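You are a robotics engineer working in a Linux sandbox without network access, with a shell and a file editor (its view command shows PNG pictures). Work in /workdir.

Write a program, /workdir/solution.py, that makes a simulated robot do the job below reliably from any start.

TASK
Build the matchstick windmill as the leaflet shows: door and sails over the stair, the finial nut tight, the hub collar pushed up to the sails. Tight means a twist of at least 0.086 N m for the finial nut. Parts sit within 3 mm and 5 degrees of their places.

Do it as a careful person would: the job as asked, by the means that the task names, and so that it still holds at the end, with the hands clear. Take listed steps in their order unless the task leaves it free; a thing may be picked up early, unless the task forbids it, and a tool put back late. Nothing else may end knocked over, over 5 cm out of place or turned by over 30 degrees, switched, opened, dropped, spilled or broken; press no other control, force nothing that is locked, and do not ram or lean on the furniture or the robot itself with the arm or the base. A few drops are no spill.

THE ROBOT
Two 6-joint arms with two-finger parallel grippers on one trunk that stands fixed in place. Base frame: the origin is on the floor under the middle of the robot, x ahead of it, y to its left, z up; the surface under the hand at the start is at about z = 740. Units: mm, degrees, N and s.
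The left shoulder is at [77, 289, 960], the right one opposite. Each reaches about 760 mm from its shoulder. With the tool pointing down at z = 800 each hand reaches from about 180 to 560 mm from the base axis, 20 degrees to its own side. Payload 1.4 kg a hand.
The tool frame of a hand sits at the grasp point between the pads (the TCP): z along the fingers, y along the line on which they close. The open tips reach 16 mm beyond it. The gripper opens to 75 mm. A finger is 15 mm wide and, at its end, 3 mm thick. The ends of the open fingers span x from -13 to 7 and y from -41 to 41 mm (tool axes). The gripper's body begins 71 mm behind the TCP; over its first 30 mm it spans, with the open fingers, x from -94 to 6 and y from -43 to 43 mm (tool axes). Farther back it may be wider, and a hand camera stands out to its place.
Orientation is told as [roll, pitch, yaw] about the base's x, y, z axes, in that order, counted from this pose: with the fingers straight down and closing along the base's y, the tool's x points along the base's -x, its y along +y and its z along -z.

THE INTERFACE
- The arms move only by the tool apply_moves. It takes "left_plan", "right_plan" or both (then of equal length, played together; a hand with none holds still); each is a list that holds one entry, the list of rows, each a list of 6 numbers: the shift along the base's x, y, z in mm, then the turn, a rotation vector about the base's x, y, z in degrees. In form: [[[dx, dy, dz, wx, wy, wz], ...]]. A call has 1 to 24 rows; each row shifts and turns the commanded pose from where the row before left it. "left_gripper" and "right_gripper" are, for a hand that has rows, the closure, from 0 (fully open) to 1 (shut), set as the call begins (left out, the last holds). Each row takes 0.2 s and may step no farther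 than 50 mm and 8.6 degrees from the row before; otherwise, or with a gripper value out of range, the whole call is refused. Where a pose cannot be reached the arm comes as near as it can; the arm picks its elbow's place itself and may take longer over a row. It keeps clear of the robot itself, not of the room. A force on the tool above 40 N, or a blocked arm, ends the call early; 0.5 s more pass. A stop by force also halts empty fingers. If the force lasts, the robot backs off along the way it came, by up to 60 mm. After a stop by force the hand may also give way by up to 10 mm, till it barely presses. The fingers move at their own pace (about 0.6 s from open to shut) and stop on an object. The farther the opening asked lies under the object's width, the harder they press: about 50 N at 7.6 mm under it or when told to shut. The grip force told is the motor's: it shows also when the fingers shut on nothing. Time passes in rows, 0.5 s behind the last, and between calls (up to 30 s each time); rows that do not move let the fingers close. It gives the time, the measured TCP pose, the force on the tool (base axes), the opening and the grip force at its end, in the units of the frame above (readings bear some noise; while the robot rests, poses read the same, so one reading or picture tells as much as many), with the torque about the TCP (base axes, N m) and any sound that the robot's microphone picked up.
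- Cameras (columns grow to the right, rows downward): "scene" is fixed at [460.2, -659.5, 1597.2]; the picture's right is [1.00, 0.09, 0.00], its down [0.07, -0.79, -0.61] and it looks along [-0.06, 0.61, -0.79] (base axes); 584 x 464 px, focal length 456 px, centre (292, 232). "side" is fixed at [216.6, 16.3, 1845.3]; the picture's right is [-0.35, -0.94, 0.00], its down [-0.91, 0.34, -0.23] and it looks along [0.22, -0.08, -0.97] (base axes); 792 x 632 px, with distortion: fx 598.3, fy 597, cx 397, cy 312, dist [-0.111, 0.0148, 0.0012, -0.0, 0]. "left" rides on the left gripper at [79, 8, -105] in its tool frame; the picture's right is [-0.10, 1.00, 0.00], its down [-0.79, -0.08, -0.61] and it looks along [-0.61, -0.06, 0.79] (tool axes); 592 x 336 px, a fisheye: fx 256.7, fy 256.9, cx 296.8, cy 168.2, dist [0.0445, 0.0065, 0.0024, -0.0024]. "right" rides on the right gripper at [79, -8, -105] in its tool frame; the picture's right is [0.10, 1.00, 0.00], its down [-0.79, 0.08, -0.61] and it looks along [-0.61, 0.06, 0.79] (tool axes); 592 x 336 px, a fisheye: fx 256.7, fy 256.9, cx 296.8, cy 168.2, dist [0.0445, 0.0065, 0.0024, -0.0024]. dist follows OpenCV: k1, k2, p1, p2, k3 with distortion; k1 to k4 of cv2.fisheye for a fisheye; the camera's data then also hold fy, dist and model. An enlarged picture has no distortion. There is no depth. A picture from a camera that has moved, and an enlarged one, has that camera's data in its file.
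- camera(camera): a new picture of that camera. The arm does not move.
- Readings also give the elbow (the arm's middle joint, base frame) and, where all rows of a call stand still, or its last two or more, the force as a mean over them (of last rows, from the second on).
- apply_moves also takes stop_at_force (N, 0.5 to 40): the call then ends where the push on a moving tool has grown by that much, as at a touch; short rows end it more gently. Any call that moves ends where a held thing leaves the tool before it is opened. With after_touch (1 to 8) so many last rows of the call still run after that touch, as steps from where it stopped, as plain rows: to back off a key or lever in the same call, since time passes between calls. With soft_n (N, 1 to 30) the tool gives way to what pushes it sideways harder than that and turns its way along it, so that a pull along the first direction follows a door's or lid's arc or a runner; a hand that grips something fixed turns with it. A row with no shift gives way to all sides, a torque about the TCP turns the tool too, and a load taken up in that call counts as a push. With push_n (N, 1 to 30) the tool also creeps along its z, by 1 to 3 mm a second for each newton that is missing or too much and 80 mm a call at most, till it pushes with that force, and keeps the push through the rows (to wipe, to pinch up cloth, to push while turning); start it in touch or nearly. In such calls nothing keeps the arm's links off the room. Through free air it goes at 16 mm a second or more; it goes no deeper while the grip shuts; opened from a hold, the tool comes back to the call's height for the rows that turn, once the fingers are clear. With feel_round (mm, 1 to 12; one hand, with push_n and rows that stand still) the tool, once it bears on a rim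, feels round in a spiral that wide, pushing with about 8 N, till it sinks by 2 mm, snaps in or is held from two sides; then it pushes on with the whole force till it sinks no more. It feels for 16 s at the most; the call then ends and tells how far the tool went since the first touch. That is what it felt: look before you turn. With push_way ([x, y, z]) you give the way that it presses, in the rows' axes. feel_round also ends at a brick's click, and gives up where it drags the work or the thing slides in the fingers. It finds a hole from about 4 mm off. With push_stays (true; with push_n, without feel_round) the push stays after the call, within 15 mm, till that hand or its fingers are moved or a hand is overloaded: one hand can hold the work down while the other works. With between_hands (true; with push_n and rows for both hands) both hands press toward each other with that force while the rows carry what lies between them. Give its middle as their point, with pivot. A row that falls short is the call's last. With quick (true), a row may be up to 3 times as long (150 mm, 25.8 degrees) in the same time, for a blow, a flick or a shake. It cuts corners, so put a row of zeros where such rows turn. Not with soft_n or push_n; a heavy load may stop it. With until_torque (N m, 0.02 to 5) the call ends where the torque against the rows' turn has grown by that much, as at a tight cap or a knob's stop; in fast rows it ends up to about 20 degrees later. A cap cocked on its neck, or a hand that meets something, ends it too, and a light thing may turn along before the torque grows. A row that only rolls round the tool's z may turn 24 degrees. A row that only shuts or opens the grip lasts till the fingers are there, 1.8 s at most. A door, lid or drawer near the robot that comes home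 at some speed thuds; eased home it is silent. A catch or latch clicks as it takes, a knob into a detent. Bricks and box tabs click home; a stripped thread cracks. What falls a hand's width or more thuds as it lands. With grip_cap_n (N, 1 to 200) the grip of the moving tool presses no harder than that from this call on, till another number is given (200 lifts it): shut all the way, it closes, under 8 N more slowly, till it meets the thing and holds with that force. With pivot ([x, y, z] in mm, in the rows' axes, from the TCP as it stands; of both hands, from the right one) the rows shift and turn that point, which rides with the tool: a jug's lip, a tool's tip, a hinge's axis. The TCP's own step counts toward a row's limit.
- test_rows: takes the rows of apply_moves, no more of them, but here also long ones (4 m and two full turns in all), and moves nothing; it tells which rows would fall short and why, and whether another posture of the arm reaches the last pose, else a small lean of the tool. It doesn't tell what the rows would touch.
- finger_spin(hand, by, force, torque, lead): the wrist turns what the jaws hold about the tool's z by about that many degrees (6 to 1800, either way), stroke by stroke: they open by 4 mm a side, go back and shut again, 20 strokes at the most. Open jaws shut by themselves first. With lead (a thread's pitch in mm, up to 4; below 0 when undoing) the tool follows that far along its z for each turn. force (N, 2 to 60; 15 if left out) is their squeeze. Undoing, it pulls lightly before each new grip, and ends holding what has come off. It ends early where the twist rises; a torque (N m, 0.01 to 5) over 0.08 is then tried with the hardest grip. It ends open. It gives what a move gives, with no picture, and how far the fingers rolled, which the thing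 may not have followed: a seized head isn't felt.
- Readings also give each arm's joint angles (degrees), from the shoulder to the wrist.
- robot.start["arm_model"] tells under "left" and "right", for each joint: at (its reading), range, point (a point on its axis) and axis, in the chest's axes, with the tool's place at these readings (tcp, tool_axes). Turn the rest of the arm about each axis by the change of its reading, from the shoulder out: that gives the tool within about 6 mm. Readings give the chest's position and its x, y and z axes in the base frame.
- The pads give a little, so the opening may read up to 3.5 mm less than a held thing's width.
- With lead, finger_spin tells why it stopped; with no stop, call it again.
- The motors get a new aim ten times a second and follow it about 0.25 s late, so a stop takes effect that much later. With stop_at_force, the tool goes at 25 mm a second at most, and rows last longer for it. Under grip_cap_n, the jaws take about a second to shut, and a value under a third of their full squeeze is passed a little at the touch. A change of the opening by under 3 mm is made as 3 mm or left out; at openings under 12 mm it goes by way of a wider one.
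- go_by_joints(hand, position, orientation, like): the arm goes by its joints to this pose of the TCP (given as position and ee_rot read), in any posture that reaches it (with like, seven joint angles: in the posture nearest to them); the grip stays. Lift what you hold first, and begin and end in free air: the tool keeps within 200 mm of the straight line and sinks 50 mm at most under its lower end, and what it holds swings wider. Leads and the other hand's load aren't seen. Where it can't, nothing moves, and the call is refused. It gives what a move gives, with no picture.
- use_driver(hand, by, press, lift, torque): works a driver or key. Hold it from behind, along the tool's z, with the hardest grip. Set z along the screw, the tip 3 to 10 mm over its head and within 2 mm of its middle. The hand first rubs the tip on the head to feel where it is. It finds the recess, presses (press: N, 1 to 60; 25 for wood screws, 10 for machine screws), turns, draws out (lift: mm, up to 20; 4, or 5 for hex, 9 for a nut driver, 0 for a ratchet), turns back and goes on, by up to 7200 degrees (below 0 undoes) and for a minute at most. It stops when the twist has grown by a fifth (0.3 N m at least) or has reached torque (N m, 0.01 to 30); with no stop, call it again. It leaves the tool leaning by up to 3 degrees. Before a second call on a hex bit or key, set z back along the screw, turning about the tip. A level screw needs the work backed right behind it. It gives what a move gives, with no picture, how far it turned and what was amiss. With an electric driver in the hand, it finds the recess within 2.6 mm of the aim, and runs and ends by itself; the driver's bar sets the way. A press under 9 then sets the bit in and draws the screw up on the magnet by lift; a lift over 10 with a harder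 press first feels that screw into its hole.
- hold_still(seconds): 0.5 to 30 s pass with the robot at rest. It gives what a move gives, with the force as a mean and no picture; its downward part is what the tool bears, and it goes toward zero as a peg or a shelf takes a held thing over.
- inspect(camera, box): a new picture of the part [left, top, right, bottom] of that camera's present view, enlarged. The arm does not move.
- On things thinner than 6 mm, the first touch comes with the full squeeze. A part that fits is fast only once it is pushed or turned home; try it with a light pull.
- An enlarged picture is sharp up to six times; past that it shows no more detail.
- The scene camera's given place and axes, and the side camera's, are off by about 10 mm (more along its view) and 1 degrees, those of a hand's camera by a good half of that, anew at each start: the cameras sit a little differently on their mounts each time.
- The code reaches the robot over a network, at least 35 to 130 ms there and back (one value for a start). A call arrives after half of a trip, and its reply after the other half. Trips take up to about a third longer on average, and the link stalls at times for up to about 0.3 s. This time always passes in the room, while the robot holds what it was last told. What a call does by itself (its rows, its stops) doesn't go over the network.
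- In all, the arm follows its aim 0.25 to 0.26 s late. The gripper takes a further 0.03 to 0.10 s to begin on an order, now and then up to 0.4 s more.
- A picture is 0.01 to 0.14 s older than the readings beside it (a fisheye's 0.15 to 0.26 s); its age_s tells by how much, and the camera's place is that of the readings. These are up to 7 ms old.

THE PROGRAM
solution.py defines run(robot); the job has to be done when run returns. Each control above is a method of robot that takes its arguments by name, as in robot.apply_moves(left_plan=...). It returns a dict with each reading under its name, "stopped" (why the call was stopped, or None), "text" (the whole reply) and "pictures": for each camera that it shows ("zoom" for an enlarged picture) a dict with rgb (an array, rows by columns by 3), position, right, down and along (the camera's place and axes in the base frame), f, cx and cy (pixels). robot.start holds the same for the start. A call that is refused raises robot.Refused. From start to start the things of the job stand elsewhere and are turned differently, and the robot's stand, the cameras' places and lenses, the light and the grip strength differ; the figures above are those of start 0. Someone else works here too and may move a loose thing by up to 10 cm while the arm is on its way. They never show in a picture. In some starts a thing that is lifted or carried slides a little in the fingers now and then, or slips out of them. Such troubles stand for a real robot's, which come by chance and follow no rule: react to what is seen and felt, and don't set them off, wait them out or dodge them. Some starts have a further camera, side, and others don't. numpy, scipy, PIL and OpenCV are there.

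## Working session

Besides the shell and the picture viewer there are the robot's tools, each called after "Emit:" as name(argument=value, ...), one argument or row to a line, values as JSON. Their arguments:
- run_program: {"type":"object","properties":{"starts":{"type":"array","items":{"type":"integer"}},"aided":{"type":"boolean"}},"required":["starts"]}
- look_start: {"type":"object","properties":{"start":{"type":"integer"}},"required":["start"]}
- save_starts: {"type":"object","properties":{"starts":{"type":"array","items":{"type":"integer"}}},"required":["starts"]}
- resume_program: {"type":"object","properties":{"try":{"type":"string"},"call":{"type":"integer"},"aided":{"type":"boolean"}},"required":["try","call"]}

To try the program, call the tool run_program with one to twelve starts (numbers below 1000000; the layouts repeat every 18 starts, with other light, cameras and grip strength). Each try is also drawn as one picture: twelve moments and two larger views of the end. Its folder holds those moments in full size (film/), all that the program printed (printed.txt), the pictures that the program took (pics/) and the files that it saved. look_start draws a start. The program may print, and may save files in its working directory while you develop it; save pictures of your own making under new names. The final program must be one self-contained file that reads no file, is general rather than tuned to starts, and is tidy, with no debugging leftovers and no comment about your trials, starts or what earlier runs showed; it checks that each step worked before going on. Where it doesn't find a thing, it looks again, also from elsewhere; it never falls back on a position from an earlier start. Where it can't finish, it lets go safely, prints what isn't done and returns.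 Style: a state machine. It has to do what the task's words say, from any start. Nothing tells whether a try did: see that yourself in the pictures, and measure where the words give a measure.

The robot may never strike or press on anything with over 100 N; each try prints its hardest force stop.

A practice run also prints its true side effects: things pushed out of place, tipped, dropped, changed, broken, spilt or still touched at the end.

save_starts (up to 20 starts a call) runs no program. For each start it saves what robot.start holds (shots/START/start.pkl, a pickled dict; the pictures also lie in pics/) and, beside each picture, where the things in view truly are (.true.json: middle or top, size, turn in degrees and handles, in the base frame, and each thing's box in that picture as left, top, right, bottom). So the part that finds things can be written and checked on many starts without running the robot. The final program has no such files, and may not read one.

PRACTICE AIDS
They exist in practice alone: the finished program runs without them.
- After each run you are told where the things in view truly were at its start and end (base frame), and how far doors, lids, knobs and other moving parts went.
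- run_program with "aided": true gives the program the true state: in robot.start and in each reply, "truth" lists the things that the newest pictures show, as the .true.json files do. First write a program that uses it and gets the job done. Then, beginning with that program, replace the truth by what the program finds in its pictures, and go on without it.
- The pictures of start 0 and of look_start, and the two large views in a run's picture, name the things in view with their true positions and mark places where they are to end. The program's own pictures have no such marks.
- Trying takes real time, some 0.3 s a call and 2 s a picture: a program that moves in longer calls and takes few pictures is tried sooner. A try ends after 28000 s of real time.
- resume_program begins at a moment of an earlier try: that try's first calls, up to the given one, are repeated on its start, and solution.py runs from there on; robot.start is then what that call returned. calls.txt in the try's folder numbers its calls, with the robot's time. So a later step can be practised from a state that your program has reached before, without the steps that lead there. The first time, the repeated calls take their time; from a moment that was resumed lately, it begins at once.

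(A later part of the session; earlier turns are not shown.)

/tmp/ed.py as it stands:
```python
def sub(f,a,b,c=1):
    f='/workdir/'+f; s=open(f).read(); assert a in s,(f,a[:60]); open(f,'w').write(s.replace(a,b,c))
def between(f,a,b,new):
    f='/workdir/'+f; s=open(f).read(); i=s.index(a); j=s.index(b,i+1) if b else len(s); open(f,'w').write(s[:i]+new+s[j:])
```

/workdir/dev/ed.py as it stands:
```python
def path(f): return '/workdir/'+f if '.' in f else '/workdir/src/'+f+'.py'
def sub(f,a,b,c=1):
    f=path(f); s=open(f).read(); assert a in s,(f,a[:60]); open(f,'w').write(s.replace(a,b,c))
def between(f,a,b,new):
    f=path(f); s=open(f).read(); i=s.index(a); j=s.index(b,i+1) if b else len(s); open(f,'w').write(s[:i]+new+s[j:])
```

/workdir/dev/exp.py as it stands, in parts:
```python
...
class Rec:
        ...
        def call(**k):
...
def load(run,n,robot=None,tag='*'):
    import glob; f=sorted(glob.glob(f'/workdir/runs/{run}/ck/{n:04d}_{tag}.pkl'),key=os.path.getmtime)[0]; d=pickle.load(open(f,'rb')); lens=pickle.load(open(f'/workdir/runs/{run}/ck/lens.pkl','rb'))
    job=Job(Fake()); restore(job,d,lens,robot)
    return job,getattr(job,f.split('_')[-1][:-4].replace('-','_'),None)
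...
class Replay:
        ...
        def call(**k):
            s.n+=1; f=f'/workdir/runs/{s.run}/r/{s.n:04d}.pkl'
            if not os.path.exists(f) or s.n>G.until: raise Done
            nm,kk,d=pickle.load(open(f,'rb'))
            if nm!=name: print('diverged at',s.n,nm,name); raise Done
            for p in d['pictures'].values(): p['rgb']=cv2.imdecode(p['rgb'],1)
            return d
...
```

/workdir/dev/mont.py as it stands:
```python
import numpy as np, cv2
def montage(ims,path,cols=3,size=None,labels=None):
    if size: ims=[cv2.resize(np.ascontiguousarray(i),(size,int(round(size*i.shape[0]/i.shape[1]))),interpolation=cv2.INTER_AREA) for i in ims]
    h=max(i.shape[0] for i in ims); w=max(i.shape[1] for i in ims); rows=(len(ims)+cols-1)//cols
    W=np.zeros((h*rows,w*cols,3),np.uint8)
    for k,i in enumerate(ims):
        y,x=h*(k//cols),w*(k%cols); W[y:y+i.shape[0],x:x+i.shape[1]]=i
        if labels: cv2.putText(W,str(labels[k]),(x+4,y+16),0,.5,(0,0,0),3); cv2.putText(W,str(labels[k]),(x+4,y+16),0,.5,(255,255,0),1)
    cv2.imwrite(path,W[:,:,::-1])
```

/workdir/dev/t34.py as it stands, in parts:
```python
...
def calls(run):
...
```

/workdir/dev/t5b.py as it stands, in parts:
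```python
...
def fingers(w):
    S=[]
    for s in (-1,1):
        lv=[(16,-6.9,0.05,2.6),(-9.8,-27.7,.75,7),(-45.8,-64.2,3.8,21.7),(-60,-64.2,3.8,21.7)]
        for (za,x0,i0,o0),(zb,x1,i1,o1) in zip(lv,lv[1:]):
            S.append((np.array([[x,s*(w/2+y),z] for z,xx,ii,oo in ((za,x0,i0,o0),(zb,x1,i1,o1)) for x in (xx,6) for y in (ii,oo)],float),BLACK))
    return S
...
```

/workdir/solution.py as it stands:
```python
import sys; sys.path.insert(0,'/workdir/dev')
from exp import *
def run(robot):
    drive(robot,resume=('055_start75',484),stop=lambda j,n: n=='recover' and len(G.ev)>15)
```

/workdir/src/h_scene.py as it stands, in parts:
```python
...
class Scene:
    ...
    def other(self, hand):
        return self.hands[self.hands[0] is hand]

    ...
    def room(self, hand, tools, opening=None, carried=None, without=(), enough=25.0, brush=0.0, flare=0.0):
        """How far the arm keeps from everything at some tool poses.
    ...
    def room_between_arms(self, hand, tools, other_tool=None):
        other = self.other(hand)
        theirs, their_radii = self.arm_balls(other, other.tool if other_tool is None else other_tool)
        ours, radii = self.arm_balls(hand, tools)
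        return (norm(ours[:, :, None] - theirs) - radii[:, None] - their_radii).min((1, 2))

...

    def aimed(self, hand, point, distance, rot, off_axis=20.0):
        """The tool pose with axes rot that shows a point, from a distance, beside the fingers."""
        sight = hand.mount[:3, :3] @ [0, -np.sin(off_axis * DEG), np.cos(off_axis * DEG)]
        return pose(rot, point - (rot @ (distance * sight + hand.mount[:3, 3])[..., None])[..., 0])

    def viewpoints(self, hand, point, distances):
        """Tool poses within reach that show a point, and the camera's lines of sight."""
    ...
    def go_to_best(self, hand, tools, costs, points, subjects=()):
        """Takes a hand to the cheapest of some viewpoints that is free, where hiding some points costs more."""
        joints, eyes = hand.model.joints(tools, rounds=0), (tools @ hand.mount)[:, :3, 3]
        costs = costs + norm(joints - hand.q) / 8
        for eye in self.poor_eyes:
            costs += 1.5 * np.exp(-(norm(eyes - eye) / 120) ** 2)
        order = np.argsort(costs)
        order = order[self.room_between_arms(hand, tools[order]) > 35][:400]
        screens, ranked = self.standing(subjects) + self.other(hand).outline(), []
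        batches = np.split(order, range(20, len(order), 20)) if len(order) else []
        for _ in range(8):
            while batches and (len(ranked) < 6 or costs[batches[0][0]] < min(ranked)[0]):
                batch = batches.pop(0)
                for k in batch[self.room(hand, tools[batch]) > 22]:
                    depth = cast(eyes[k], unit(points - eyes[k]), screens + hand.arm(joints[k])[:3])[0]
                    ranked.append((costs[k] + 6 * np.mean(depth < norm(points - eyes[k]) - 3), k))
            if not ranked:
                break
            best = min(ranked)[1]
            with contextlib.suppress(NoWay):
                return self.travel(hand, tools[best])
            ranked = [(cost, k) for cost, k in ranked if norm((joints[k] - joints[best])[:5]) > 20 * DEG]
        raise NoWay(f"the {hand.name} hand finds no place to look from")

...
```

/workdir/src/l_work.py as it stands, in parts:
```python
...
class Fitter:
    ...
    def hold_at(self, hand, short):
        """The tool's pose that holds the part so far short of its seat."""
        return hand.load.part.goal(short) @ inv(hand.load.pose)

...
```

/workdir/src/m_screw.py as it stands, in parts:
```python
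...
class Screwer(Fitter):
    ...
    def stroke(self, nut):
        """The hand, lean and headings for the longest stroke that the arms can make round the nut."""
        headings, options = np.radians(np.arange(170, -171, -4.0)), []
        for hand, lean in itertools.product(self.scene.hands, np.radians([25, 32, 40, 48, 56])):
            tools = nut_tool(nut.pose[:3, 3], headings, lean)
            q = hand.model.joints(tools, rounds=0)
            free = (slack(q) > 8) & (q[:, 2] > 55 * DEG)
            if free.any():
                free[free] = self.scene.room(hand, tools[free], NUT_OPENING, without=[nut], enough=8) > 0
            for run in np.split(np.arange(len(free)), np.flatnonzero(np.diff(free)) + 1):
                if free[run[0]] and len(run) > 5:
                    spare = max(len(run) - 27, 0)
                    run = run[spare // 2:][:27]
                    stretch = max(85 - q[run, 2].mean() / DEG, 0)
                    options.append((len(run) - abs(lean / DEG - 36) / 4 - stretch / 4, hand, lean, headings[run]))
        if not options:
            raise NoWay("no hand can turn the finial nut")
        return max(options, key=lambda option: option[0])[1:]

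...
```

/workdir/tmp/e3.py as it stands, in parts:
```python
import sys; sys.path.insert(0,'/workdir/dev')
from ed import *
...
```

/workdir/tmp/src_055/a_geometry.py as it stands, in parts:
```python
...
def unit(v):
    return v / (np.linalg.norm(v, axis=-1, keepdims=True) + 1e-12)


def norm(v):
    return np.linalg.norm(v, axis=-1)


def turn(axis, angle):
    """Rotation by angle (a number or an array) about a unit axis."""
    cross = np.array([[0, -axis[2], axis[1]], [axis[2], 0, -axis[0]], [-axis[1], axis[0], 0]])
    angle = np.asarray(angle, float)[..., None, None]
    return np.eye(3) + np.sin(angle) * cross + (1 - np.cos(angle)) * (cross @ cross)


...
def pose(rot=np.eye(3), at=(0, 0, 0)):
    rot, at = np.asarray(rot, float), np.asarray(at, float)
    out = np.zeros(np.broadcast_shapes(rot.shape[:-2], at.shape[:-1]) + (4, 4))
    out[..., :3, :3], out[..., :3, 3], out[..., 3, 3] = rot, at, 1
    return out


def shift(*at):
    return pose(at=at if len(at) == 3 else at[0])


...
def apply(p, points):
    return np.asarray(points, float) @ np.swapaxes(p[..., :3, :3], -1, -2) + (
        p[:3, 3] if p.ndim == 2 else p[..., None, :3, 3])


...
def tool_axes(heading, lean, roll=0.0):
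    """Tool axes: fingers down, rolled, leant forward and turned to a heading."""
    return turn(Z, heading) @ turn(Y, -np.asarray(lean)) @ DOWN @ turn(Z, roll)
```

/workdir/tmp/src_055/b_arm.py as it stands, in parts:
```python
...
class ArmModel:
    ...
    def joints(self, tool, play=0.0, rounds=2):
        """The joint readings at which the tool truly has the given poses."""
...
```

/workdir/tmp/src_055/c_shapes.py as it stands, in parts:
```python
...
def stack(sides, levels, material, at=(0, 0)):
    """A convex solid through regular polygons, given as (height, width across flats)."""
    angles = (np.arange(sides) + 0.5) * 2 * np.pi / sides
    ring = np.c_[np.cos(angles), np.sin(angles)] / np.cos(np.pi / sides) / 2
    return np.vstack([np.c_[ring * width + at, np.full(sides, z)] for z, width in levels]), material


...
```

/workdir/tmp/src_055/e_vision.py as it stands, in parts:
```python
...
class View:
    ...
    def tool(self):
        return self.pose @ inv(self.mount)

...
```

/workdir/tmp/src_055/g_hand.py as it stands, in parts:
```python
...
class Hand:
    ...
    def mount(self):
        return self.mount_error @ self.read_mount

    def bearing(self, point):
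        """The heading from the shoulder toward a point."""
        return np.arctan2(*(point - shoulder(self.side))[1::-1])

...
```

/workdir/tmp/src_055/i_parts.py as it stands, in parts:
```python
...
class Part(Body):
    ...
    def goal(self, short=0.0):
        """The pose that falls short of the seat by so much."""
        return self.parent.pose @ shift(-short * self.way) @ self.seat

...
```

```bash
cd /workdir; grep -n '==\|!!\| plan ' runs/056_start75/log.txt | cut -c1-200 | head -150
```

```text
1:484 == plan finial nut 639s
2:484  plan L cost 10.1 w 17.8 open None 33.8 lean 80 q [ 35. -18. 161. -43. 123.   7.]
3:484 == present finial nut 639s
9:490 == join finial nut 659s
17:500 == let_go finial nut 695s
21:504 == accept finial nut 702s
22:504 == tighten finial nut 702s
97:670 == review finial nut 1541s
100:677 == straighten finial nut 1553s
113:703 == review finial nut 1637s
116:710 == locate tail vane 1651s
121:716 == make_room tail vane 1660s
122:716 == plan tail vane 1660s
123:716  plan L cost 15.1 w 5 open 21 21 lean 50 q [ 23.  -2. 124.   9. 108.  16.]
124:716 == take tail vane 1660s
129:727 == plan tail vane 1678s
130:727  plan L cost 2.4 w 5 open None 21 lean 52 q [ 23.  -3. 126.   7. 107.  15.]
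131:727 == present tail vane 1678s
137:732 == join tail vane 1690s
148:744 == let_go tail vane 1707s
151:748 == accept tail vane 1714s
152:748 == locate wind shaft 1714s
153:748 == make_room wind shaft 1714s
154:748 == plan wind shaft 1714s
155:748  plan LL cost 19.9 w 16 open 32 32 lean 0 q [ 55.  34. 111.  34.  88. -35.]
156:748 == take wind shaft 1715s
161:758 == plan wind shaft 1732s
162:758  plan LL cost 19.6 w 16 open None 32 lean 1 q [ 55.  34. 112.  33.  88. -35.]
163:758 == set_down wind shaft 1733s
166:766 == locate wind shaft 1749s
167:766 == make_room wind shaft 1749s
168:766 == plan wind shaft 1749s
169:766  plan L cost 5.0 w 16 open 32 32 lean 40 q [ 28. -13. 134.  21. 105.  21.]
170:766 == take wind shaft 1749s
175:774 == plan wind shaft 1760s
176:774  plan L cost 1.9 w 16 open None 32 lean 40 q [ 28. -13. 135.  21. 106.  21.]
177:774 == present wind shaft 1760s
182:780 == join wind shaft 1772s
204:805 == let_go wind shaft 1825s
207:810 == accept wind shaft 1833s
208:810 == locate red sail 1833s
209:810 == make_room red sail 1833s
210:810 == plan red sail 1835s
211:810  plan R cost 29.0 w 23.5 open 29.5 29.5 lean 50 q [  74.   49.   67.   47.  136. -111.]
212:810 == take red sail 1837s
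215:815 == locate red sail 1847s
217:818 == make_room red sail 1854s
218:818 == plan red sail 1855s
219:818  plan R cost 28.8 w 23.5 open 29.5 29.5 lean 50 q [  74.   49.   67.   47.  136. -111.]
220:818 == take red sail 1856s
225:826 == plan red sail 1868s
226:826  plan R cost 10.7 w 23.5 open None 29.5 lean 49 q [  74.   49.   66.   49.  135. -110.]
227:826 == present red sail 1868s
228:829 !! the left hand finds no place to look from go_to_best<watch<present<present<run
229:829 == recover red sail 1880s
230:831 == plan red sail 1882s
231:831  plan R cost 13.7 w 23.5 open None 29.5 lean 49 q [  74.   49.   66.   49.  135. -110.]
232:831 == present red sail 1882s
233:832 !! the left hand finds no place to look from go_to_best<watch<present<present<run
234:832 == recover red sail 1883s
235:834 == plan red sail 1884s
236:834  plan R cost 22.7 w 23.5 open None 29.5 lean 49 q [  74.   49.   66.   49.  135. -110.]
237:834 == present red sail 1884s
238:835 !! the left hand finds no place to look from go_to_best<watch<present<present<run
239:835 == recover red sail 1886s
242:846 == review red sail 1907s
245:851 == locate red sail 1917s
246:851 == make_room red sail 1917s
247:851 == plan red sail 1918s
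248:851  plan R cost 29.8 w 23.5 open 29.5 29.5 lean 50 q [  74.   50.   69.   44.  136. -111.]
249:851 == take red sail 1918s
254:860 == plan red sail 1935s
255:860  plan R cost 11.9 w 23.5 open None 29.5 lean 49 q [  74.   51.   67.   47.  135. -110.]
256:860 == present red sail 1935s
257:863 !! the left hand finds no place to look from go_to_best<watch<present<present<run
258:863 == recover red sail 1945s
259:865 == plan red sail 1947s
260:865  plan R cost 20.9 w 23.5 open None 29.5 lean 49 q [  74.   51.   67.   47.  135. -110.]
261:865 == present red sail 1947s
262:866 !! the left hand finds no place to look from go_to_best<watch<present<present<run
263:866 == recover red sail 1949s
264:868 == plan red sail 1950s
265:868  plan R cost 29.9 w 23.5 open None 29.5 lean 49 q [  74.   51.   67.   47.  135. -110.]
266:868 == present red sail 1951s
267:869 !! the left hand finds no place to look from go_to_best<watch<present<present<run
268:869 == recover red sail 1952s
271:880 == review red sail 1978s
274:885 == locate red sail 1990s
275:885 == make_room red sail 1990s
276:885 == plan red sail 1990s
277:885  plan R cost 31.3 w 23.5 open 39.5 39.5 lean 90 q [ 77.  58.  91. -54. 155. -84.]
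278:885 == take red sail 1991s
283:894 == plan red sail 2007s
284:894  plan R cost 24.5 w 23.5 open None 39.5 lean 90 q [ 77.  58.  91. -55. 154. -84.]
285:894 == present red sail 2008s
290:901 == join red sail 2028s
312:927 == let_go red sail 2113s
315:931 == accept red sail 2122s
316:931 == locate blue sail 2122s
321:938 == make_room blue sail 2134s
322:938 == plan blue sail 2134s
323:938  plan L cost 1.9 w 5 open 21 21 lean 30 q [ 13.   2. 109.  61.  59. -74.]
324:938 == take blue sail 2134s
329:947 == plan blue sail 2151s
330:947  plan L cost 0.1 w 5 open None 21 lean 34 q [ 12.   1. 110.  59.  56. -74.]
331:947 == present blue sail 2151s
336:952 == join blue sail 2169s
353:972 == let_go blue sail 2243s
356:976 == accept blue sail 2264s
357:976 == locate hub collar 2264s
358:976 == make_room hub collar 2264s
359:976 == plan hub collar 2265s
360:976  plan R cost 17.3 w 22 open 38 38 lean 30 q [  72.   52.   51.   68.  117. -108.]
361:976 == take hub collar 2265s
366:986 == plan hub collar 2281s
367:986  plan R cost 12.9 w 22 open None 38 lean 32 q [  72.   52.   53.   67.  118. -108.]
368:986 == present hub collar 2281s
369:989 !! the left hand finds no place to look from go_to_best<watch<present<present<run
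370:989 == recover hub collar 2291s
371:991 == plan hub collar 2292s
372:991  plan R cost 15.9 w 22 open None 38 lean 32 q [  72.   52.   53.   67.  118. -108.]
373:991 == present hub collar 2292s
374:992 !! the left hand finds no place to look from go_to_best<watch<present<present<run
375:992 == recover hub collar 2293s
376:994 == plan hub collar 2294s
377:994  plan RL cost 22.7 w 22 open None 38 lean 31 q [ 39.  56.  83.  64. 113. -43.]
378:994 == set_down hub collar 2295s
381:1003 == locate hub collar 2313s
385:1011 == make_room hub collar 2328s
386:1011 == plan hub collar 2328s
387:1011  plan L cost 4.3 w 22 open 38 38 lean 50 q [ 38. -24. 147.  13. 117.  27.]
388:1011 == take hub collar 2328s
393:1021 == plan hub collar 2339s
394:1021  plan L cost 1.1 w 22 open None 38 lean 51 q [ 38. -25. 147.  14. 118.  27.]
395:1021 == present hub collar 2339s
400:1028 == join hub collar 2355s
413:1044 == let_go hub collar 2403s
416:1049 == nudge hub collar 2410s
423:1071 == accept hub collar 2453s
424:1071 == inspect hub collar 2453s
429:1082 == finish hub collar 2475s
```

```bash
cd /workdir; export OMP_NUM_THREADS=1 OPENBLAS_NUM_THREADS=1; sed -n '22,97p' runs/056_start75/log.txt | grep -v joint | cut -c1-100 | awk '{printf "%s; ",$0}' | cut -c1-2500; cat > dev/t61.py <<'EOF'
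from exp import *
run,n=sys.argv[1],int(sys.argv[2])
job,st=load(run,n,tag='recover'); S=job.scene; m=job.move; hand=m.hand; part=hand.load.part; W=job.worker; o=S.other(hand)
print('holder',hand.q/DEG,'watcher',o.q/DEG,o.tool[:3,3])
points = apply(np.array([part.goal(0), part.goal(part.depth + 4)]), part.skin.samples[:10]).reshape(-1,3)
ends=[W.hold_at(hand,part.halt)]; sweep=ends+[ends[-1]@shift(0,0,-BACK_OFF)]
tools,sights=S.viewpoints(o,points.mean(0),(230,290,360,440,530))
r=np.min([S.room_between_arms(o,tools,t) for t in sweep+[hand.tool]],0); room=S.room(o,tools)
print(len(tools),'between >35',(r>35).sum(),'>20',(r>20).sum(),'>5',(r>5).sum(),'room',(room>22).sum(),'both',((r>35)&(room>22)).sum(),((r>20)&(room>22)).sum(), 'max',r.max())
print('now between',S.room_between_arms(o,o.tool[None]))
for k in np.argsort(-r)[:6]: print(r[k].round(),room[k].round(),o.model.joints(tools[k])/DEG,sights[k].round())
EOF
cd dev; python3 t61.py 056_start75 829; python3 t61.py 056_start75 989
```

```text
504 == tighten finial nut 702s; 504  strokes left 32.0 34.0 -70.0; 516  closed 16.3 17.8; 518  stroke 12 False [0.02, -0.03, 0.08]; 521  closed 16.9 17.8; 523  stroke 12 False [0.02, -0.06, 0.07]; 526  closed 17.4 17.8; 528  stroke 12 False [0.04, -0.04, 0.04]; 533  nut 5.1 False; 534  closed 16.9 17.8; 536  stroke 12 False [0.01, -0.05, 0.03]; 539  closed 16.5 17.8; 541  stroke 12 False [0.06, 0.0, 0.07]; 544  closed 17.4 17.8; 546  stroke 12 False [0.06, -0.06, 0.03]; 551  nut 4.3 False; 552  closed 17.2 17.8; 554  stroke 12 False [0.0, -0.05, 0.07]; 557  closed 16.7 17.8; 559  stroke 12 False [0.06, -0.04, 0.07]; 562  closed 16.9 17.8; 564  stroke 12 False [0.03, -0.09, 0.06]; 569  nut 3.4 False; 570  closed 17.4 17.8; 572  stroke 12 False [0.01, -0.06, 0.04]; 575  closed 17.2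 17.8; 577  stroke 12 False [-0.03, -0.05, 0.05]; 580  closed 16.3 17.8; 582  stroke 12 False [0.01, -0.08, 0.06]; 587  nut 2.4 False; 588  closed 17.2 17.8; 590  stroke 12 False [-0.02, -0.06, 0.06]; 593  closed 17.4 17.8; 595  stroke 12 False [-0.02, -0.05, 0.05]; 598  closed 16.7 17.8; 600  stroke 12 False [0.04, -0.05, 0.13]; 605  nut 1.6 False; 606  closed 16.5 17.8; 608  stroke 12 False [-0.02, -0.04, 0.06]; 611  closed 17.4 17.8; 613  stroke 12 False [0.01, -0.07, 0.09]; 616  closed 16.3 17.8; 618  stroke 12 False [-0.03, -0.05, 0.04]; 623  nut 0.9 False; 624  closed 16.9 17.8; 626  stroke 12 False [0.04, -0.05, 0.02]; 629  closed 16.3 17.8; 631  stroke 12 False [0.02, -0.08, 0.07]; 634  closed 16.9 17.8; 636  stroke 12 False [0.05, -0.06, 0.06]; 641  nut 0.3 False; 642  closed 16.3 17.8; 643   <apply_moves> stopped in row 16 (left hand): the held thing left the tool; the commanded pose ; 644  stroke 12 False [0.02, 0.06, 0.0]; 647  closed 17.6 17.8; 648   <apply_moves> stopped in row 10 (left hand): the torque grew by the amount asked; the commande; 649  stroke 12 True [-0.03, -0.02, 0.05]; 654  nut 0.1 True; 655  closed 16.7 17.8; 657  stroke 25.0 False [0.09, -0.07, 0.34]; 660  closed 16.3 17.8; 661   <apply_moves> stopped in row 14 (left hand): the torque grew by the amount asked; the commande; 662  stroke 25.0 True [0.03, -0.01, 0.09]; 665  closed 16.7 17.8; 666   <apply_moves> stopped in row 14 (left hand): the torque grew by the amount asked; the commande; 667  stroke 25.0 True [0.06, 0.02, 0.16]; 670 == review finial nut 1541s; 
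holder [  79.5   46.4   70.2   51.2  136.5 -103.8] watcher [-30.8 -12.4 108.1  74.7  88.   -6.5] [ 235.4  398.9 1009.1]
177 between >35 0 >20 0 >5 3 room 177 both 0 0 max 8.8189520461044
now between [42.5]
9.0 25.0 [   1.5  -26.1  108.8   77.8   65.4 -109.8] [  32. -186. -220.]
7.0 25.0 [-26.    1.6 118.3  69.7  29.1 -42. ] [ 127. -177.  -74.]
6.0 25.0 [  1.8 -22.8 105.7  77.6  65.3 -79.5] [  74. -194. -202.]
4.0 25.0 [ -0.  -19.6 103.3  77.6  64.6 -51.4] [ 118. -180. -194.]
3.0 25.0 [ -3.2 -17.3 102.1  77.8  63.5 -24.8] [ 151. -148. -198.]
3.0 25.0 [ -7.1 -16.2 102.6  78.   62.3   1.2] [ 165. -107. -213.]
holder [  74.9   49.8   55.8   66.6  118.7 -105.3] watcher [-31.2 -13.2 108.4  74.5  87.9  -6.8] [ 234.1  398.4 1009.9]
173 between >35 0 >20 0 >5 0 room 173 both 0 0 max 0.1632370694032801
now between [65.1]
0.0 25.0 [-12.1   8.2 100.4  79.3  44.1 -42.1] [  71. -179. -126.]
-0.0 25.0 [-25.9   1.9 119.9  70.   29.4 -44.4] [ 123. -180.  -74.]
-4.0 25.0 [-10.2   3.3 103.   79.7  44.  -69.4] [  44. -198. -109.]
-5.0 25.0 [-24.4  -3.9 121.9  71.1  29.2 -71.4] [ 100. -200.  -54.]
-9.0 25.0 [ -24.2   -9.7  125.9   72.7   29.3 -101. ] [  67. -215.  -48.]
-11.0 24.0 [ -0.2   4.9  95.2  77.6  58.5 -26.3] [  68. -140. -169.]
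```

```bash
cd /workdir; export OMP_NUM_THREADS=1 OPENBLAS_NUM_THREADS=1; grep -n "aimed(\|viewpoints(\|go_to_best(" src/*.py | cut -c1-170; cat > tmp/e4.py <<'EOF'
import sys; sys.path.insert(0,'/workdir/dev')
from ed import *
between('h_scene','''    def aimed(self''','''        q = hand.model.joints(tools, rounds=0)
        tools = tools[(slack''','''    def aimed(self, hand, point, distance, rot, off_axis=20.0, sideways=0.0):
        """The tool pose with axes rot that shows a point, from a distance, beside the fingers."""
        sight = hand.mount[:3, :3] @ turn(Y, sideways) @ [0, -np.sin(off_axis * DEG), np.cos(off_axis * DEG)]
        return pose(rot, point - (rot @ (distance * sight + hand.mount[:3, 3])[..., None])[..., 0])

    def viewpoints(self, hand, point, distances):
        """Tool poses within reach that show a point, and the camera's lines of sight."""
        heading, lean, roll, sideways, distance = np.stack(np.meshgrid(*map(np.radians, (
            range(-75, 76, 15), range(0, 61, 15), range(-60, 61, 30), (-38, 0, 38))), distances)).reshape(5, -1)
        axes = tool_axes(hand.bearing(point) + heading, lean, roll)
        tools = self.aimed(hand, point, distance[:, None], axes, sideways=sideways)
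''')
sub('h_scene','''        joints, eyes = hand.model.joints(tools, rounds=0), (tools @ hand.mount)[:, :3, 3]
        costs = costs + norm(joints - hand.q) / 8
''','''        joints, cameras = hand.model.joints(tools, rounds=0), tools @ hand.mount
        eyes = cameras[:, :3, 3]
        sideways = (unit(points.mean(0) - eyes) * cameras[:, :3, 0]).sum(1)
        costs = costs + norm(joints - hand.q) / 8 + 3 * sideways ** 2
''')
EOF
python3 tmp/e4.py; cd dev;  python3 t61.py 056_start75 829; python3 t61.py 056_start75 989
```

```text
src/h_scene.py:197:    def aimed(self, hand, point, distance, rot, off_axis=20.0):
src/h_scene.py:202:    def viewpoints(self, hand, point, distances):
src/h_scene.py:207:        tools = self.aimed(hand, point, distance[:, None], tool_axes(hand.bearing(point) + heading, lean, roll))
src/h_scene.py:212:    def go_to_best(self, hand, tools, costs, points, subjects=()):
src/h_scene.py:238:        tools, sights = self.viewpoints(hand, point, (distance, distance + 50))
src/h_scene.py:241:        self.go_to_best(hand, tools, costs, np.vstack([point, ring]), [self.ground, self.holders])
src/h_scene.py:246:        tools, sights = self.viewpoints(hand, points.mean(0), distances)
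src/h_scene.py:248:        self.go_to_best(hand, tools, 4 * norm(unit(sights) - wanted) + norm(sights) / 300, points, subjects)
src/h_scene.py:257:        tools, sights = self.viewpoints(hand, middle, (230, 290, 360, 440, 530))
src/h_scene.py:262:        self.go_to_best(hand, tools, costs, points, subjects)
src/h_scene.py:396:            tools = self.aimed(hand, point, 380, tool_axes(hand.bearing(point), np.radians([15, 30, 45])), 18)
src/h_scene.py:432:            if self.try_travel(hand, self.aimed(hand, point, 330, axes)):
src/k_find.py:337:            tools, sights = scene.viewpoints(hand, part.centre, (230, 300, 380))
src/k_find.py:345:                scene.go_to_best(hand, tools, costs, apply(part.pose, part.skin.samples[:12]), [part])
holder [  79.5   46.4   70.2   51.2  136.5 -103.8] watcher [-30.8 -12.4 108.1  74.7  88.   -6.5] [ 235.4  398.9 1009.1]
725 between >35 81 >20 138 >5 217 room 725 both 81 138 max 96.53862243624295
now between [42.5]
97.0 25.0 [-82.8  33.6 109.3  79.   42.2 -81.9] [ 279. -337.   45.]
82.0 25.0 [  5.5 -37.8  84.8  72.5  85.3 -62.7] [ 172. -212. -345.]
69.0 25.0 [ -5.6 -32.1  99.1  67.5  88.7 -30.9] [ 174. -193. -249.]
68.0 25.0 [-56.   34.7 103.2  72.9  34.9 -67.3] [ 149. -326.   37.]
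67.0 25.0 [-70.   21.  125.1  63.3  34.4 -65.8] [ 228. -276.   37.]
66.0 25.0 [-17.4 -36.4 123.8  40.1  53.4 -55.4] [  87. -225. -161.]
holder [  74.9   49.8   55.8   66.6  118.7 -105.3] watcher [-31.2 -13.2 108.4  74.5  87.9  -6.8] [ 234.1  398.4 1009.9]
743 between >35 98 >20 137 >5 193 room 740 both 98 137 max 111.62513322274214
now between [65.1]
112.0 25.0 [-82.8  35.4 108.7  78.8  43.1 -83.3] [ 271. -344.   45.]
82.0 25.0 [-70.2  23.  124.9  63.5  35.3 -68.1] [ 222. -281.   37.]
78.0 25.0 [-38.2 -29.1 109.9  62.1  37.9 -77.3] [ 102. -281. -200.]
78.0 25.0 [  3.8 -39.6  87.1  72.3  82.7 -64.2] [ 167. -216. -345.]
77.0 25.0 [-55.9  36.  103.5  72.8  35.5 -69.1] [ 142. -329.   37.]
74.0 25.0 [-15.  -25.1  97.6  65.1  70.9 -49.9] [ 113. -234. -249.]
```

```bash
cd /workdir; export OMP_NUM_THREADS=1 OPENBLAS_NUM_THREADS=1; cat build.py; python3 build.py solution.py; head -60 solution.py; grep -n "note(\|#dev\|open(" solution.py | head
```

```text
# joins src/*.py into one file: python3 build.py [target]
import glob,re,sys,dis,builtins,types
out=[]
for f in sorted(glob.glob('/workdir/src/?_*.py')):
    lines=[l for l in open(f).read().split('\n') if not re.match(r'from [a-z]_\w+ import \*',l) and not l.rstrip().endswith('#dev')]
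    out.append('\n'.join(lines).strip('\n'))
text='\n\n\n'.join(out)+'\n'
code=compile(text,'solution','exec'); env={}; exec(code,env)
def walk(c):
    yield c
    for k in c.co_consts:
        if isinstance(k,types.CodeType): yield from walk(k)
used=set(); attrs=set(); stored=set()
for c in walk(code):
    for i in dis.get_instructions(c):
        if i.opname in('LOAD_GLOBAL','LOAD_NAME'):
            used.add(i.argval)
            if i.opname=='LOAD_GLOBAL' and i.argval not in env and not hasattr(builtins,i.argval): print('undefined',i.argval,c.co_qualname)
        if i.opname in('LOAD_ATTR','LOAD_METHOD'): attrs.add(i.argval)
        if i.opname=='STORE_ATTR': stored.add(i.argval)
print('unused names:',[n for n in env if n not in used and not n.startswith('__') and n!='run'])
meths={n for v in env.values() if isinstance(v,type) and v.__module__=='builtins' for n in vars(v) if not n.startswith('__')}
print('unused members:',sorted((meths|stored)-attrs-used))
print('long lines:',sum(len(l)>120 for l in text.split('\n')),'lines',text.count('\n'))
open(sys.argv[1] if len(sys.argv)>1 else '/workdir/tmp/built.py','w').write(text)
unused names: []
unused members: []
long lines: 0 lines 3484
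"""Builds the matchstick windmill with two arms.

The parts, the board and the gripper are modelled as convex solids and fitted to the edges in the
hands' pictures. The grid on the mat tells where a camera truly is, and from that each arm's error
is learnt. A planner picks hand and grasp, if need be with a regrasp on the mat. While one hand
joins a part, the other camera watches, and every step is checked before the next. The state
machine that leads through the leaflet is the class Job at the end.
"""

import collections
import contextlib
import copy
import functools
import itertools

import cv2
import numpy as np
from scipy.linalg import block_diag
from scipy.optimize import least_squares
from scipy.spatial import ConvexHull
from scipy.spatial.transform import Rotation

# ----------------------------------------------------------------------------
# Rigid motions (mm and radians; a pose is a 4 x 4 matrix, or a stack of them)
# ----------------------------------------------------------------------------

X, Y, Z = np.eye(3)
DEG = np.pi / 180
DOWN = np.diag([-1.0, 1.0, -1.0])


def unit(v):
    return v / (np.linalg.norm(v, axis=-1, keepdims=True) + 1e-12)


def norm(v):
    return np.linalg.norm(v, axis=-1)


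def turn(axis, angle):
    """Rotation by angle (a number or an array) about a unit axis."""
    cross = np.array([[0, -axis[2], axis[1]], [axis[2], 0, -axis[0]], [-axis[1], axis[0], 0]])
    angle = np.asarray(angle, float)[..., None, None]
    return np.eye(3) + np.sin(angle) * cross + (1 - np.cos(angle)) * (cross @ cross)


def expm(vector):
    return turn(unit(vector), norm(vector))


def rotvec(rot):
    return Rotation.from_matrix(rot).as_rotvec()


def pose(rot=np.eye(3), at=(0, 0, 0)):
    rot, at = np.asarray(rot, float), np.asarray(at, float)
    out = np.zeros(np.broadcast_shapes(rot.shape[:-2], at.shape[:-1]) + (4, 4))
    out[..., :3, :3], out[..., :3, 3], out[..., 3, 3] = rot, at, 1
    return out
```

Emit:
run_program(
  starts=[93,88],
)

```text
start 93: the program ran to its end; ended at 4020 s after 1890 calls; force stops 0; side effects: none; picture: runs/057_start93/film.png
truly, at the start (base frame, mm): door tier middle [480.0, 299.0, 772.0], turned 127.0 degrees; wide tier middle [256.0, 157.0, 772.0], turned 103.0 degrees; mill gallery middle [472.0, 484.0, 766.0], turned 152.0 degrees; medium tier middle [203.0, 431.0, 767.0], turned 104.0 degrees; narrow tier middle [278.0, 563.0, 772.0], turned -4.0 degrees; door stair middle [377.0, 392.0, 758.0], turned -152.0 degrees; mill head middle [343.0, -298.0, 760.0], turned -98.0 degrees; mill roof middle [452.0, -254.0, 759.0], turned 63.0 degrees; tail vane middle [443.0, -185.0, 778.0], turned -90.0 degrees; wind shaft middle [300.0, 40.0, 760.0], turned -90.0 degrees; sail arm middle [565.0, -173.0, 743.0], turned -101.0 degrees; sail arm middle [274.0, -95.0, 818.0], turned -165.0 degrees; hub collar middle [274.0, -190.0, 763.0], turned -90.0 degrees; finial nut middle [520.0, 175.0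, 761.0], turned 122.0 degrees; mill ground middle [389.0, 180.0, 763.0], turned -90.0 degrees; windmill kit board middle [374.0, 180.0, 759.0], turned -90.0 degrees
truly, at the end (base frame, mm): door tier middle [399.0, 180.0, 784.0], turned -88.0 degrees; wide tier middle [400.0, 180.0, 814.0], turned -178.0 degrees; mill gallery middle [400.0, 180.0, 838.0], turned -178.0 degrees; medium tier middle [400.0, 180.0, 862.0], turned -178.0 degrees; narrow tier middle [401.0, 180.0, 892.0], turned -88.0 degrees; door stair middle [352.0, 180.0, 770.0], turned -90.0 degrees; mill head middle [409.0, 180.0, 931.0], turned -88.0 degrees; mill roof middle [401.0, 179.0, 939.0], turned 90.0 degrees; tail vane middle [443.0, 180.0, 941.0], turned -88.0 degrees; wind shaft middle [221.0, -149.0, 768.0], turned 107.0 degrees; sail arm middle [223.0, -145.0, 773.0], turned -75.0 degrees; sail arm middle [225.0, -141.0, 779.0], turned 5.0 degrees; hub collar middle [279.0, -166.0, 763.0], turned -150.0 degrees; finial nut middle [401.0, 179.0, 962.0], turned 113.0 degrees; burnisher middle [289.0, -382.0, 779.0], turned -90.0 degrees; rubbing cork middle [219.0, -382.0, 771.0], turned -90.0 degrees
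setback: the hub collar and its seat are not seen well
setback: the hub collar and its seat are not seen well
setback: the hub collar and its seat are not seen well
setback: the wind shaft is not where it was
setback: the wind shaft is not where it was
setback: the wind shaft is not where it was
setback: the wind shaft is not where it was
setback: the wind shaft is not where it was
setback: the wind shaft is not where it was
setback: the wind shaft is not to be found
setback: the wind shaft is not to be found
setback: the wind shaft is not where it was
setback: the wind shaft is not where it was
setback: the wind shaft is not where it was
setback: the wind shaft is not where it was
setback: the wind shaft is not where it was
not done: the wind shaft is not on; the red sail is not on; the blue sail is not on; the hub collar is not on

start 88: the program ran to its end; ended at 1850 s after 978 calls; force stops 0; side effects: none; picture: runs/057_start88/film.png
truly, at the start (base frame, mm): door tier middle [293.0, 93.0, 772.0], turned -176.0 degrees; wide tier middle [524.0, 271.0, 772.0], turned 90.0 degrees; mill gallery middle [259.0, 451.0, 764.0], turned 8.0 degrees; medium tier middle [254.0, 234.0, 767.0], turned 151.0 degrees; narrow tier middle [542.0, 186.0, 772.0], turned -35.0 degrees; door stair middle [381.0, 520.0, 746.0], turned -104.0 degrees; mill head middle [469.0, -90.0, 781.0], turned 6.0 degrees; mill roof middle [566.0, -2.0, 763.0], turned 0.0 degrees; tail vane middle [493.0, -285.0, 778.0], turned -90.0 degrees; wind shaft middle [350.0, -60.0, 760.0], turned -90.0 degrees; sail arm middle [322.0, -363.0, 748.0], turned 10.0 degrees; sail arm middle [324.0, -195.0, 818.0], turned -130.0 degrees; hub collar middle [324.0, -290.0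, 763.0], turned -90.0 degrees; finial nut middle [250.0, -102.0, 752.0], turned -149.0 degrees; mill ground middle [439.0, 80.0, 763.0], turned -90.0 degrees; windmill kit board middle [424.0, 80.0, 759.0], turned -90.0 degrees
truly, at the end (base frame, mm): door tier middle [449.0, 80.0, 784.0], turned -90.0 degrees; wide tier middle [450.0, 80.0, 814.0], turned 90.0 degrees; mill gallery middle [450.0, 80.0, 838.0], turned -90.0 degrees; medium tier middle [450.0, 80.0, 862.0], turned 0.0 degrees; narrow tier middle [451.0, 80.0, 892.0], turned -91.0 degrees; door stair middle [401.0, 80.0, 770.0], turned -90.0 degrees; mill head middle [459.0, 80.0, 931.0], turned -91.0 degrees; mill roof middle [451.0, 80.0, 939.0], turned -3.0 degrees; tail vane middle [493.0, 79.0, 941.0], turned -91.0 degrees; wind shaft middle [407.0, 80.0, 916.0], turned -90.0 degrees; sail arm middle [401.0, 80.0, 915.0], turned -90.0 degrees; sail arm middle [394.0, 80.0, 915.0], turned -1.0 degrees; hub collar middle [384.0, 80.0, 914.0], turned 90.0 degrees; finial nut middle [451.0, 80.0, 962.0], turned -64.0 degrees; rubbing cork middle [269.0, -482.0, 771.0], turned -90.0 degrees; burnisher middle [339.0, -482.0, 779.0], turned -90.0 degrees
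setback: the head is not where it was
setback: the right arm fell short
setback: the right arm fell short
setback: the right arm fell short
the windmill is built
```

```bash
cd /workdir; ls runs/057_start93 runs/057_start93/film | head -30; ls runs/057_start93/pics | wc -l; grep -n -i "stop\|thud\|sound\|left the" runs/057_start93/calls.txt | cut -c1-200 | head -20; sed -n '1,5p' runs/057_start93/calls.txt | cut -c1-300
```

```text
runs/057_start93:
calls.txt
film
film.png
pics
printed.txt
solution.py

runs/057_start93/film:
00_0s.png
01_83s.png
02_207s.png
03_325s.png
04_645s.png
05_986s.png
06_1357s.png
07_1856s.png
08_2539s.png
09_2971s.png
10_3473s.png
11_4020s.png
1306
1 8.9 s apply_moves
2 9.0 s inspect
3 9.1 s inspect
4 10.8 s apply_moves
5 10.9 s inspect
```

View /workdir/runs/057_start93/film.png

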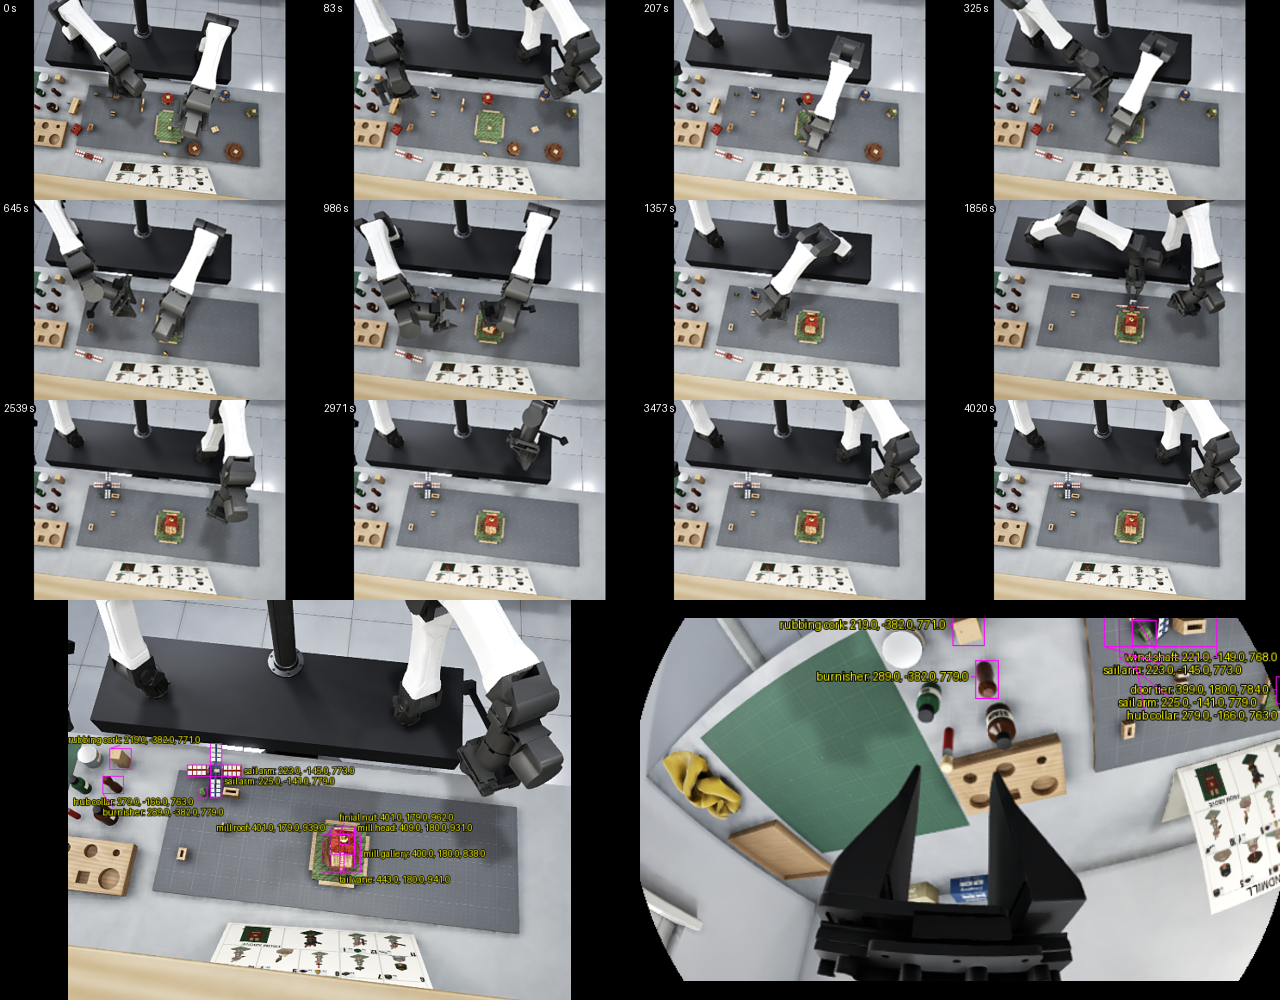

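```bash
cd /workdir; awk '$2>1790 && $2<1990' runs/057_start93/calls.txt | awk '{printf "%s:%s:%s ", $1,$2,substr($4,1,3)}'; echo; ls runs/057_start93/pics | sed -n '1,6p'; cat dev/pic.py; cat dev/m.py
```

```text
954:1791.1:app 955:1791.1:ins 956:1791.3:ins 957:1795.8:app 958:1795.8:ins 959:1796.0:ins 960:1798.3:app 961:1800.0:app 962:1801.6:app 963:1803.1:app 964:1804.7:app 965:1806.2:app 966:1807.8:app 967:1809.4:app 968:1810.9:app 969:1812.5:app 970:1814.5:app 971:1814.5:ins 972:1814.7:ins 973:1819.8:app 974:1819.9:ins 975:1820.1:ins 976:1822.3:app 977:1824.0:app 978:1825.6:app 979:1827.1:app 980:1828.7:app 981:1830.2:app 982:1831.8:app 983:1833.4:app 984:1835.1:app 985:1835.2:ins 986:1835.4:ins 987:1839.8:app 988:1839.9:ins 989:1840.1:ins 990:1856.5:go_ 991:1857.2:go_ 992:1858.4:app 993:1860.4:app 994:1861.6:app 995:1865.7:app 996:1865.7:ins 997:1865.9:ins 998:1866.1:ins 999:1887.3:go_ 1000:1888.1:go_ 1001:1892.0:app 1002:1894.4:app 1003:1898.9:app 1004:1899.0:ins 1005:1899.4:ins 1006:1899.6:ins 1007:1921.1:go_ 1008:1921.8:go_ 1009:1926.0:app 1010:1934.4:app 1011:1939.7:app 1012:1943.9:app 1013:1943.9:ins 1014:1944.0:ins 1015:1946.1:app 1016:1947.6:app 1017:1948.6:app 1018:1951.0:app 1019:1951.0:ins 1020:1955.0:app 1021:1960.0:app 1022:1964.6:app 1023:1964.6:ins 1024:1964.9:ins 1025:1975.3:app 1026:1976.8:app 1027:1980.3:app 1028:1980.4:ins 1029:1980.5:ins 1030:1980.7:ins 1031:1986.0:app 1032:1988.3:app 1033:1988.3:ins 
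000_left.json
000_left.png
000_right.json
000_right.png
000_scene.json
000_scene.png
import sys,pickle,cv2,numpy as np
# pic.py out run:n[:x0,y0,x1,y1] ...   (fractions)
out=[]
for a in sys.argv[2:]:
    p=a.split(':'); nm,k,d=pickle.load(open(f'/workdir/runs/{p[0]}/r/{int(p[1]):04d}.pkl','rb'))
    im=cv2.imdecode(list(d['pictures'].values())[0]['rgb'],1)[::-1,::-1,::-1]
    if len(p)>2:
        f=[float(x) for x in p[2].split(',')]; H,W=im.shape[:2]; im=im[int(f[1]*H):int(f[3]*H),int(f[0]*W):int(f[2]*W)]
    s=int(sys.argv[1]); im=cv2.resize(im,(s,s),interpolation=cv2.INTER_CUBIC).copy(); cv2.putText(im,':'.join(p[:2]),(4,14),0,.45,(0,255,255)); out.append(im)
c=max(1,min(len(out),1600//s))
while len(out)%c: out.append(0*out[0])
cv2.imwrite('/workdir/tmp/a.png',np.vstack([np.hstack(out[i:i+c]) for i in range(0,len(out),c)]))
# montage: python3 dev/m.py cols size files...
import sys; sys.path.insert(0,'/workdir/dev')
from mont import *
fs=sys.argv[3:]
montage([cv2.imread(f)[:,:,::-1] for f in fs],'/workdir/tmp/a.png',int(sys.argv[1]),int(sys.argv[2]),[f.split('/')[-1][:-4] for f in fs])
```

```bash
cd /workdir; ls runs/057_start93/pics/*.png | sed 's/.*\///' | sort -n | tail -3; awk '$4=="inspect"{n++; if($1>=950 && $1<=1035) printf "%s->%d ",$1,n}' runs/057_start93/calls.txt; cat runs/057_start93/pics/$(ls runs/057_start93/pics | grep json | sort -n | sed -n 30p) | head -c 600
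```

```text
1960_zoom.png
1962_zoom.png
1963_zoom.png
955->314 956->315 958->316 959->317 971->318 972->319 974->320 975->321 985->322 986->323 988->324 989->325 996->326 997->327 998->328 1004->329 1005->330 1006->331 1013->332 1014->333 1019->334 1023->335 1024->336 1028->337 1029->338 1030->339 1033->340 {"position": [153.5, -236.6, 1079.0], "right": [-0.8964, 0.4308, -0.1041], "down": [0.2145, 0.6274, 0.7486], "along": [0.3878, 0.6487, -0.6548], "f": 656.8, "cx": 293.5, "cy": 520.6, "age_s": 0.187}
```

```bash
cd /workdir; ls runs/057_start93/pics/*.png | sed 's/.*\///' | sort -n > tmp/pl.txt; head -6 tmp/pl.txt; wc -l tmp/pl.txt; grep -c inspect runs/057_start93/calls.txt; cat > dev/bp.py <<'EOF'
# bp.py RUN SIZE COLS call...   pictures of a run of the built file, by call number
import sys,glob,os,cv2,numpy as np
run,s,c=sys.argv[1],int(sys.argv[2]),int(sys.argv[3])
F=sorted(glob.glob(f'/workdir/runs/{run}/pics/*zoom.png'),key=lambda f:int(os.path.basename(f).split('_')[0]))
N=[int(l.split()[0]) for l in open(f'/workdir/runs/{run}/calls.txt') if l.split()[-1]=='inspect']
M=dict(zip(N,F)); want=[]
for a in sys.argv[4:]:
    lo,hi=(a.split('-')*2)[:2]; want+=[n for n in N if int(lo)<=n<=int(hi)]
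out=[]
for n in want:
    im=cv2.resize(cv2.imread(M[n])[::-1,::-1],(s,s),interpolation=cv2.INTER_AREA).copy(); cv2.putText(im,str(n),(4,14),0,.5,(0,255,255)); out.append(im)
while len(out)%c: out.append(0*out[0])
cv2.imwrite('/workdir/tmp/a.png',np.vstack([np.hstack(out[i:i+c]) for i in range(0,len(out),c)]))
EOF
python3 dev/bp.py 057_start93 330 4 958-1006
```

```text
000_left.png
000_right.png
000_scene.png
000_side.png
003_zoom.png
004_zoom.png
653 tmp/pl.txt
649
```

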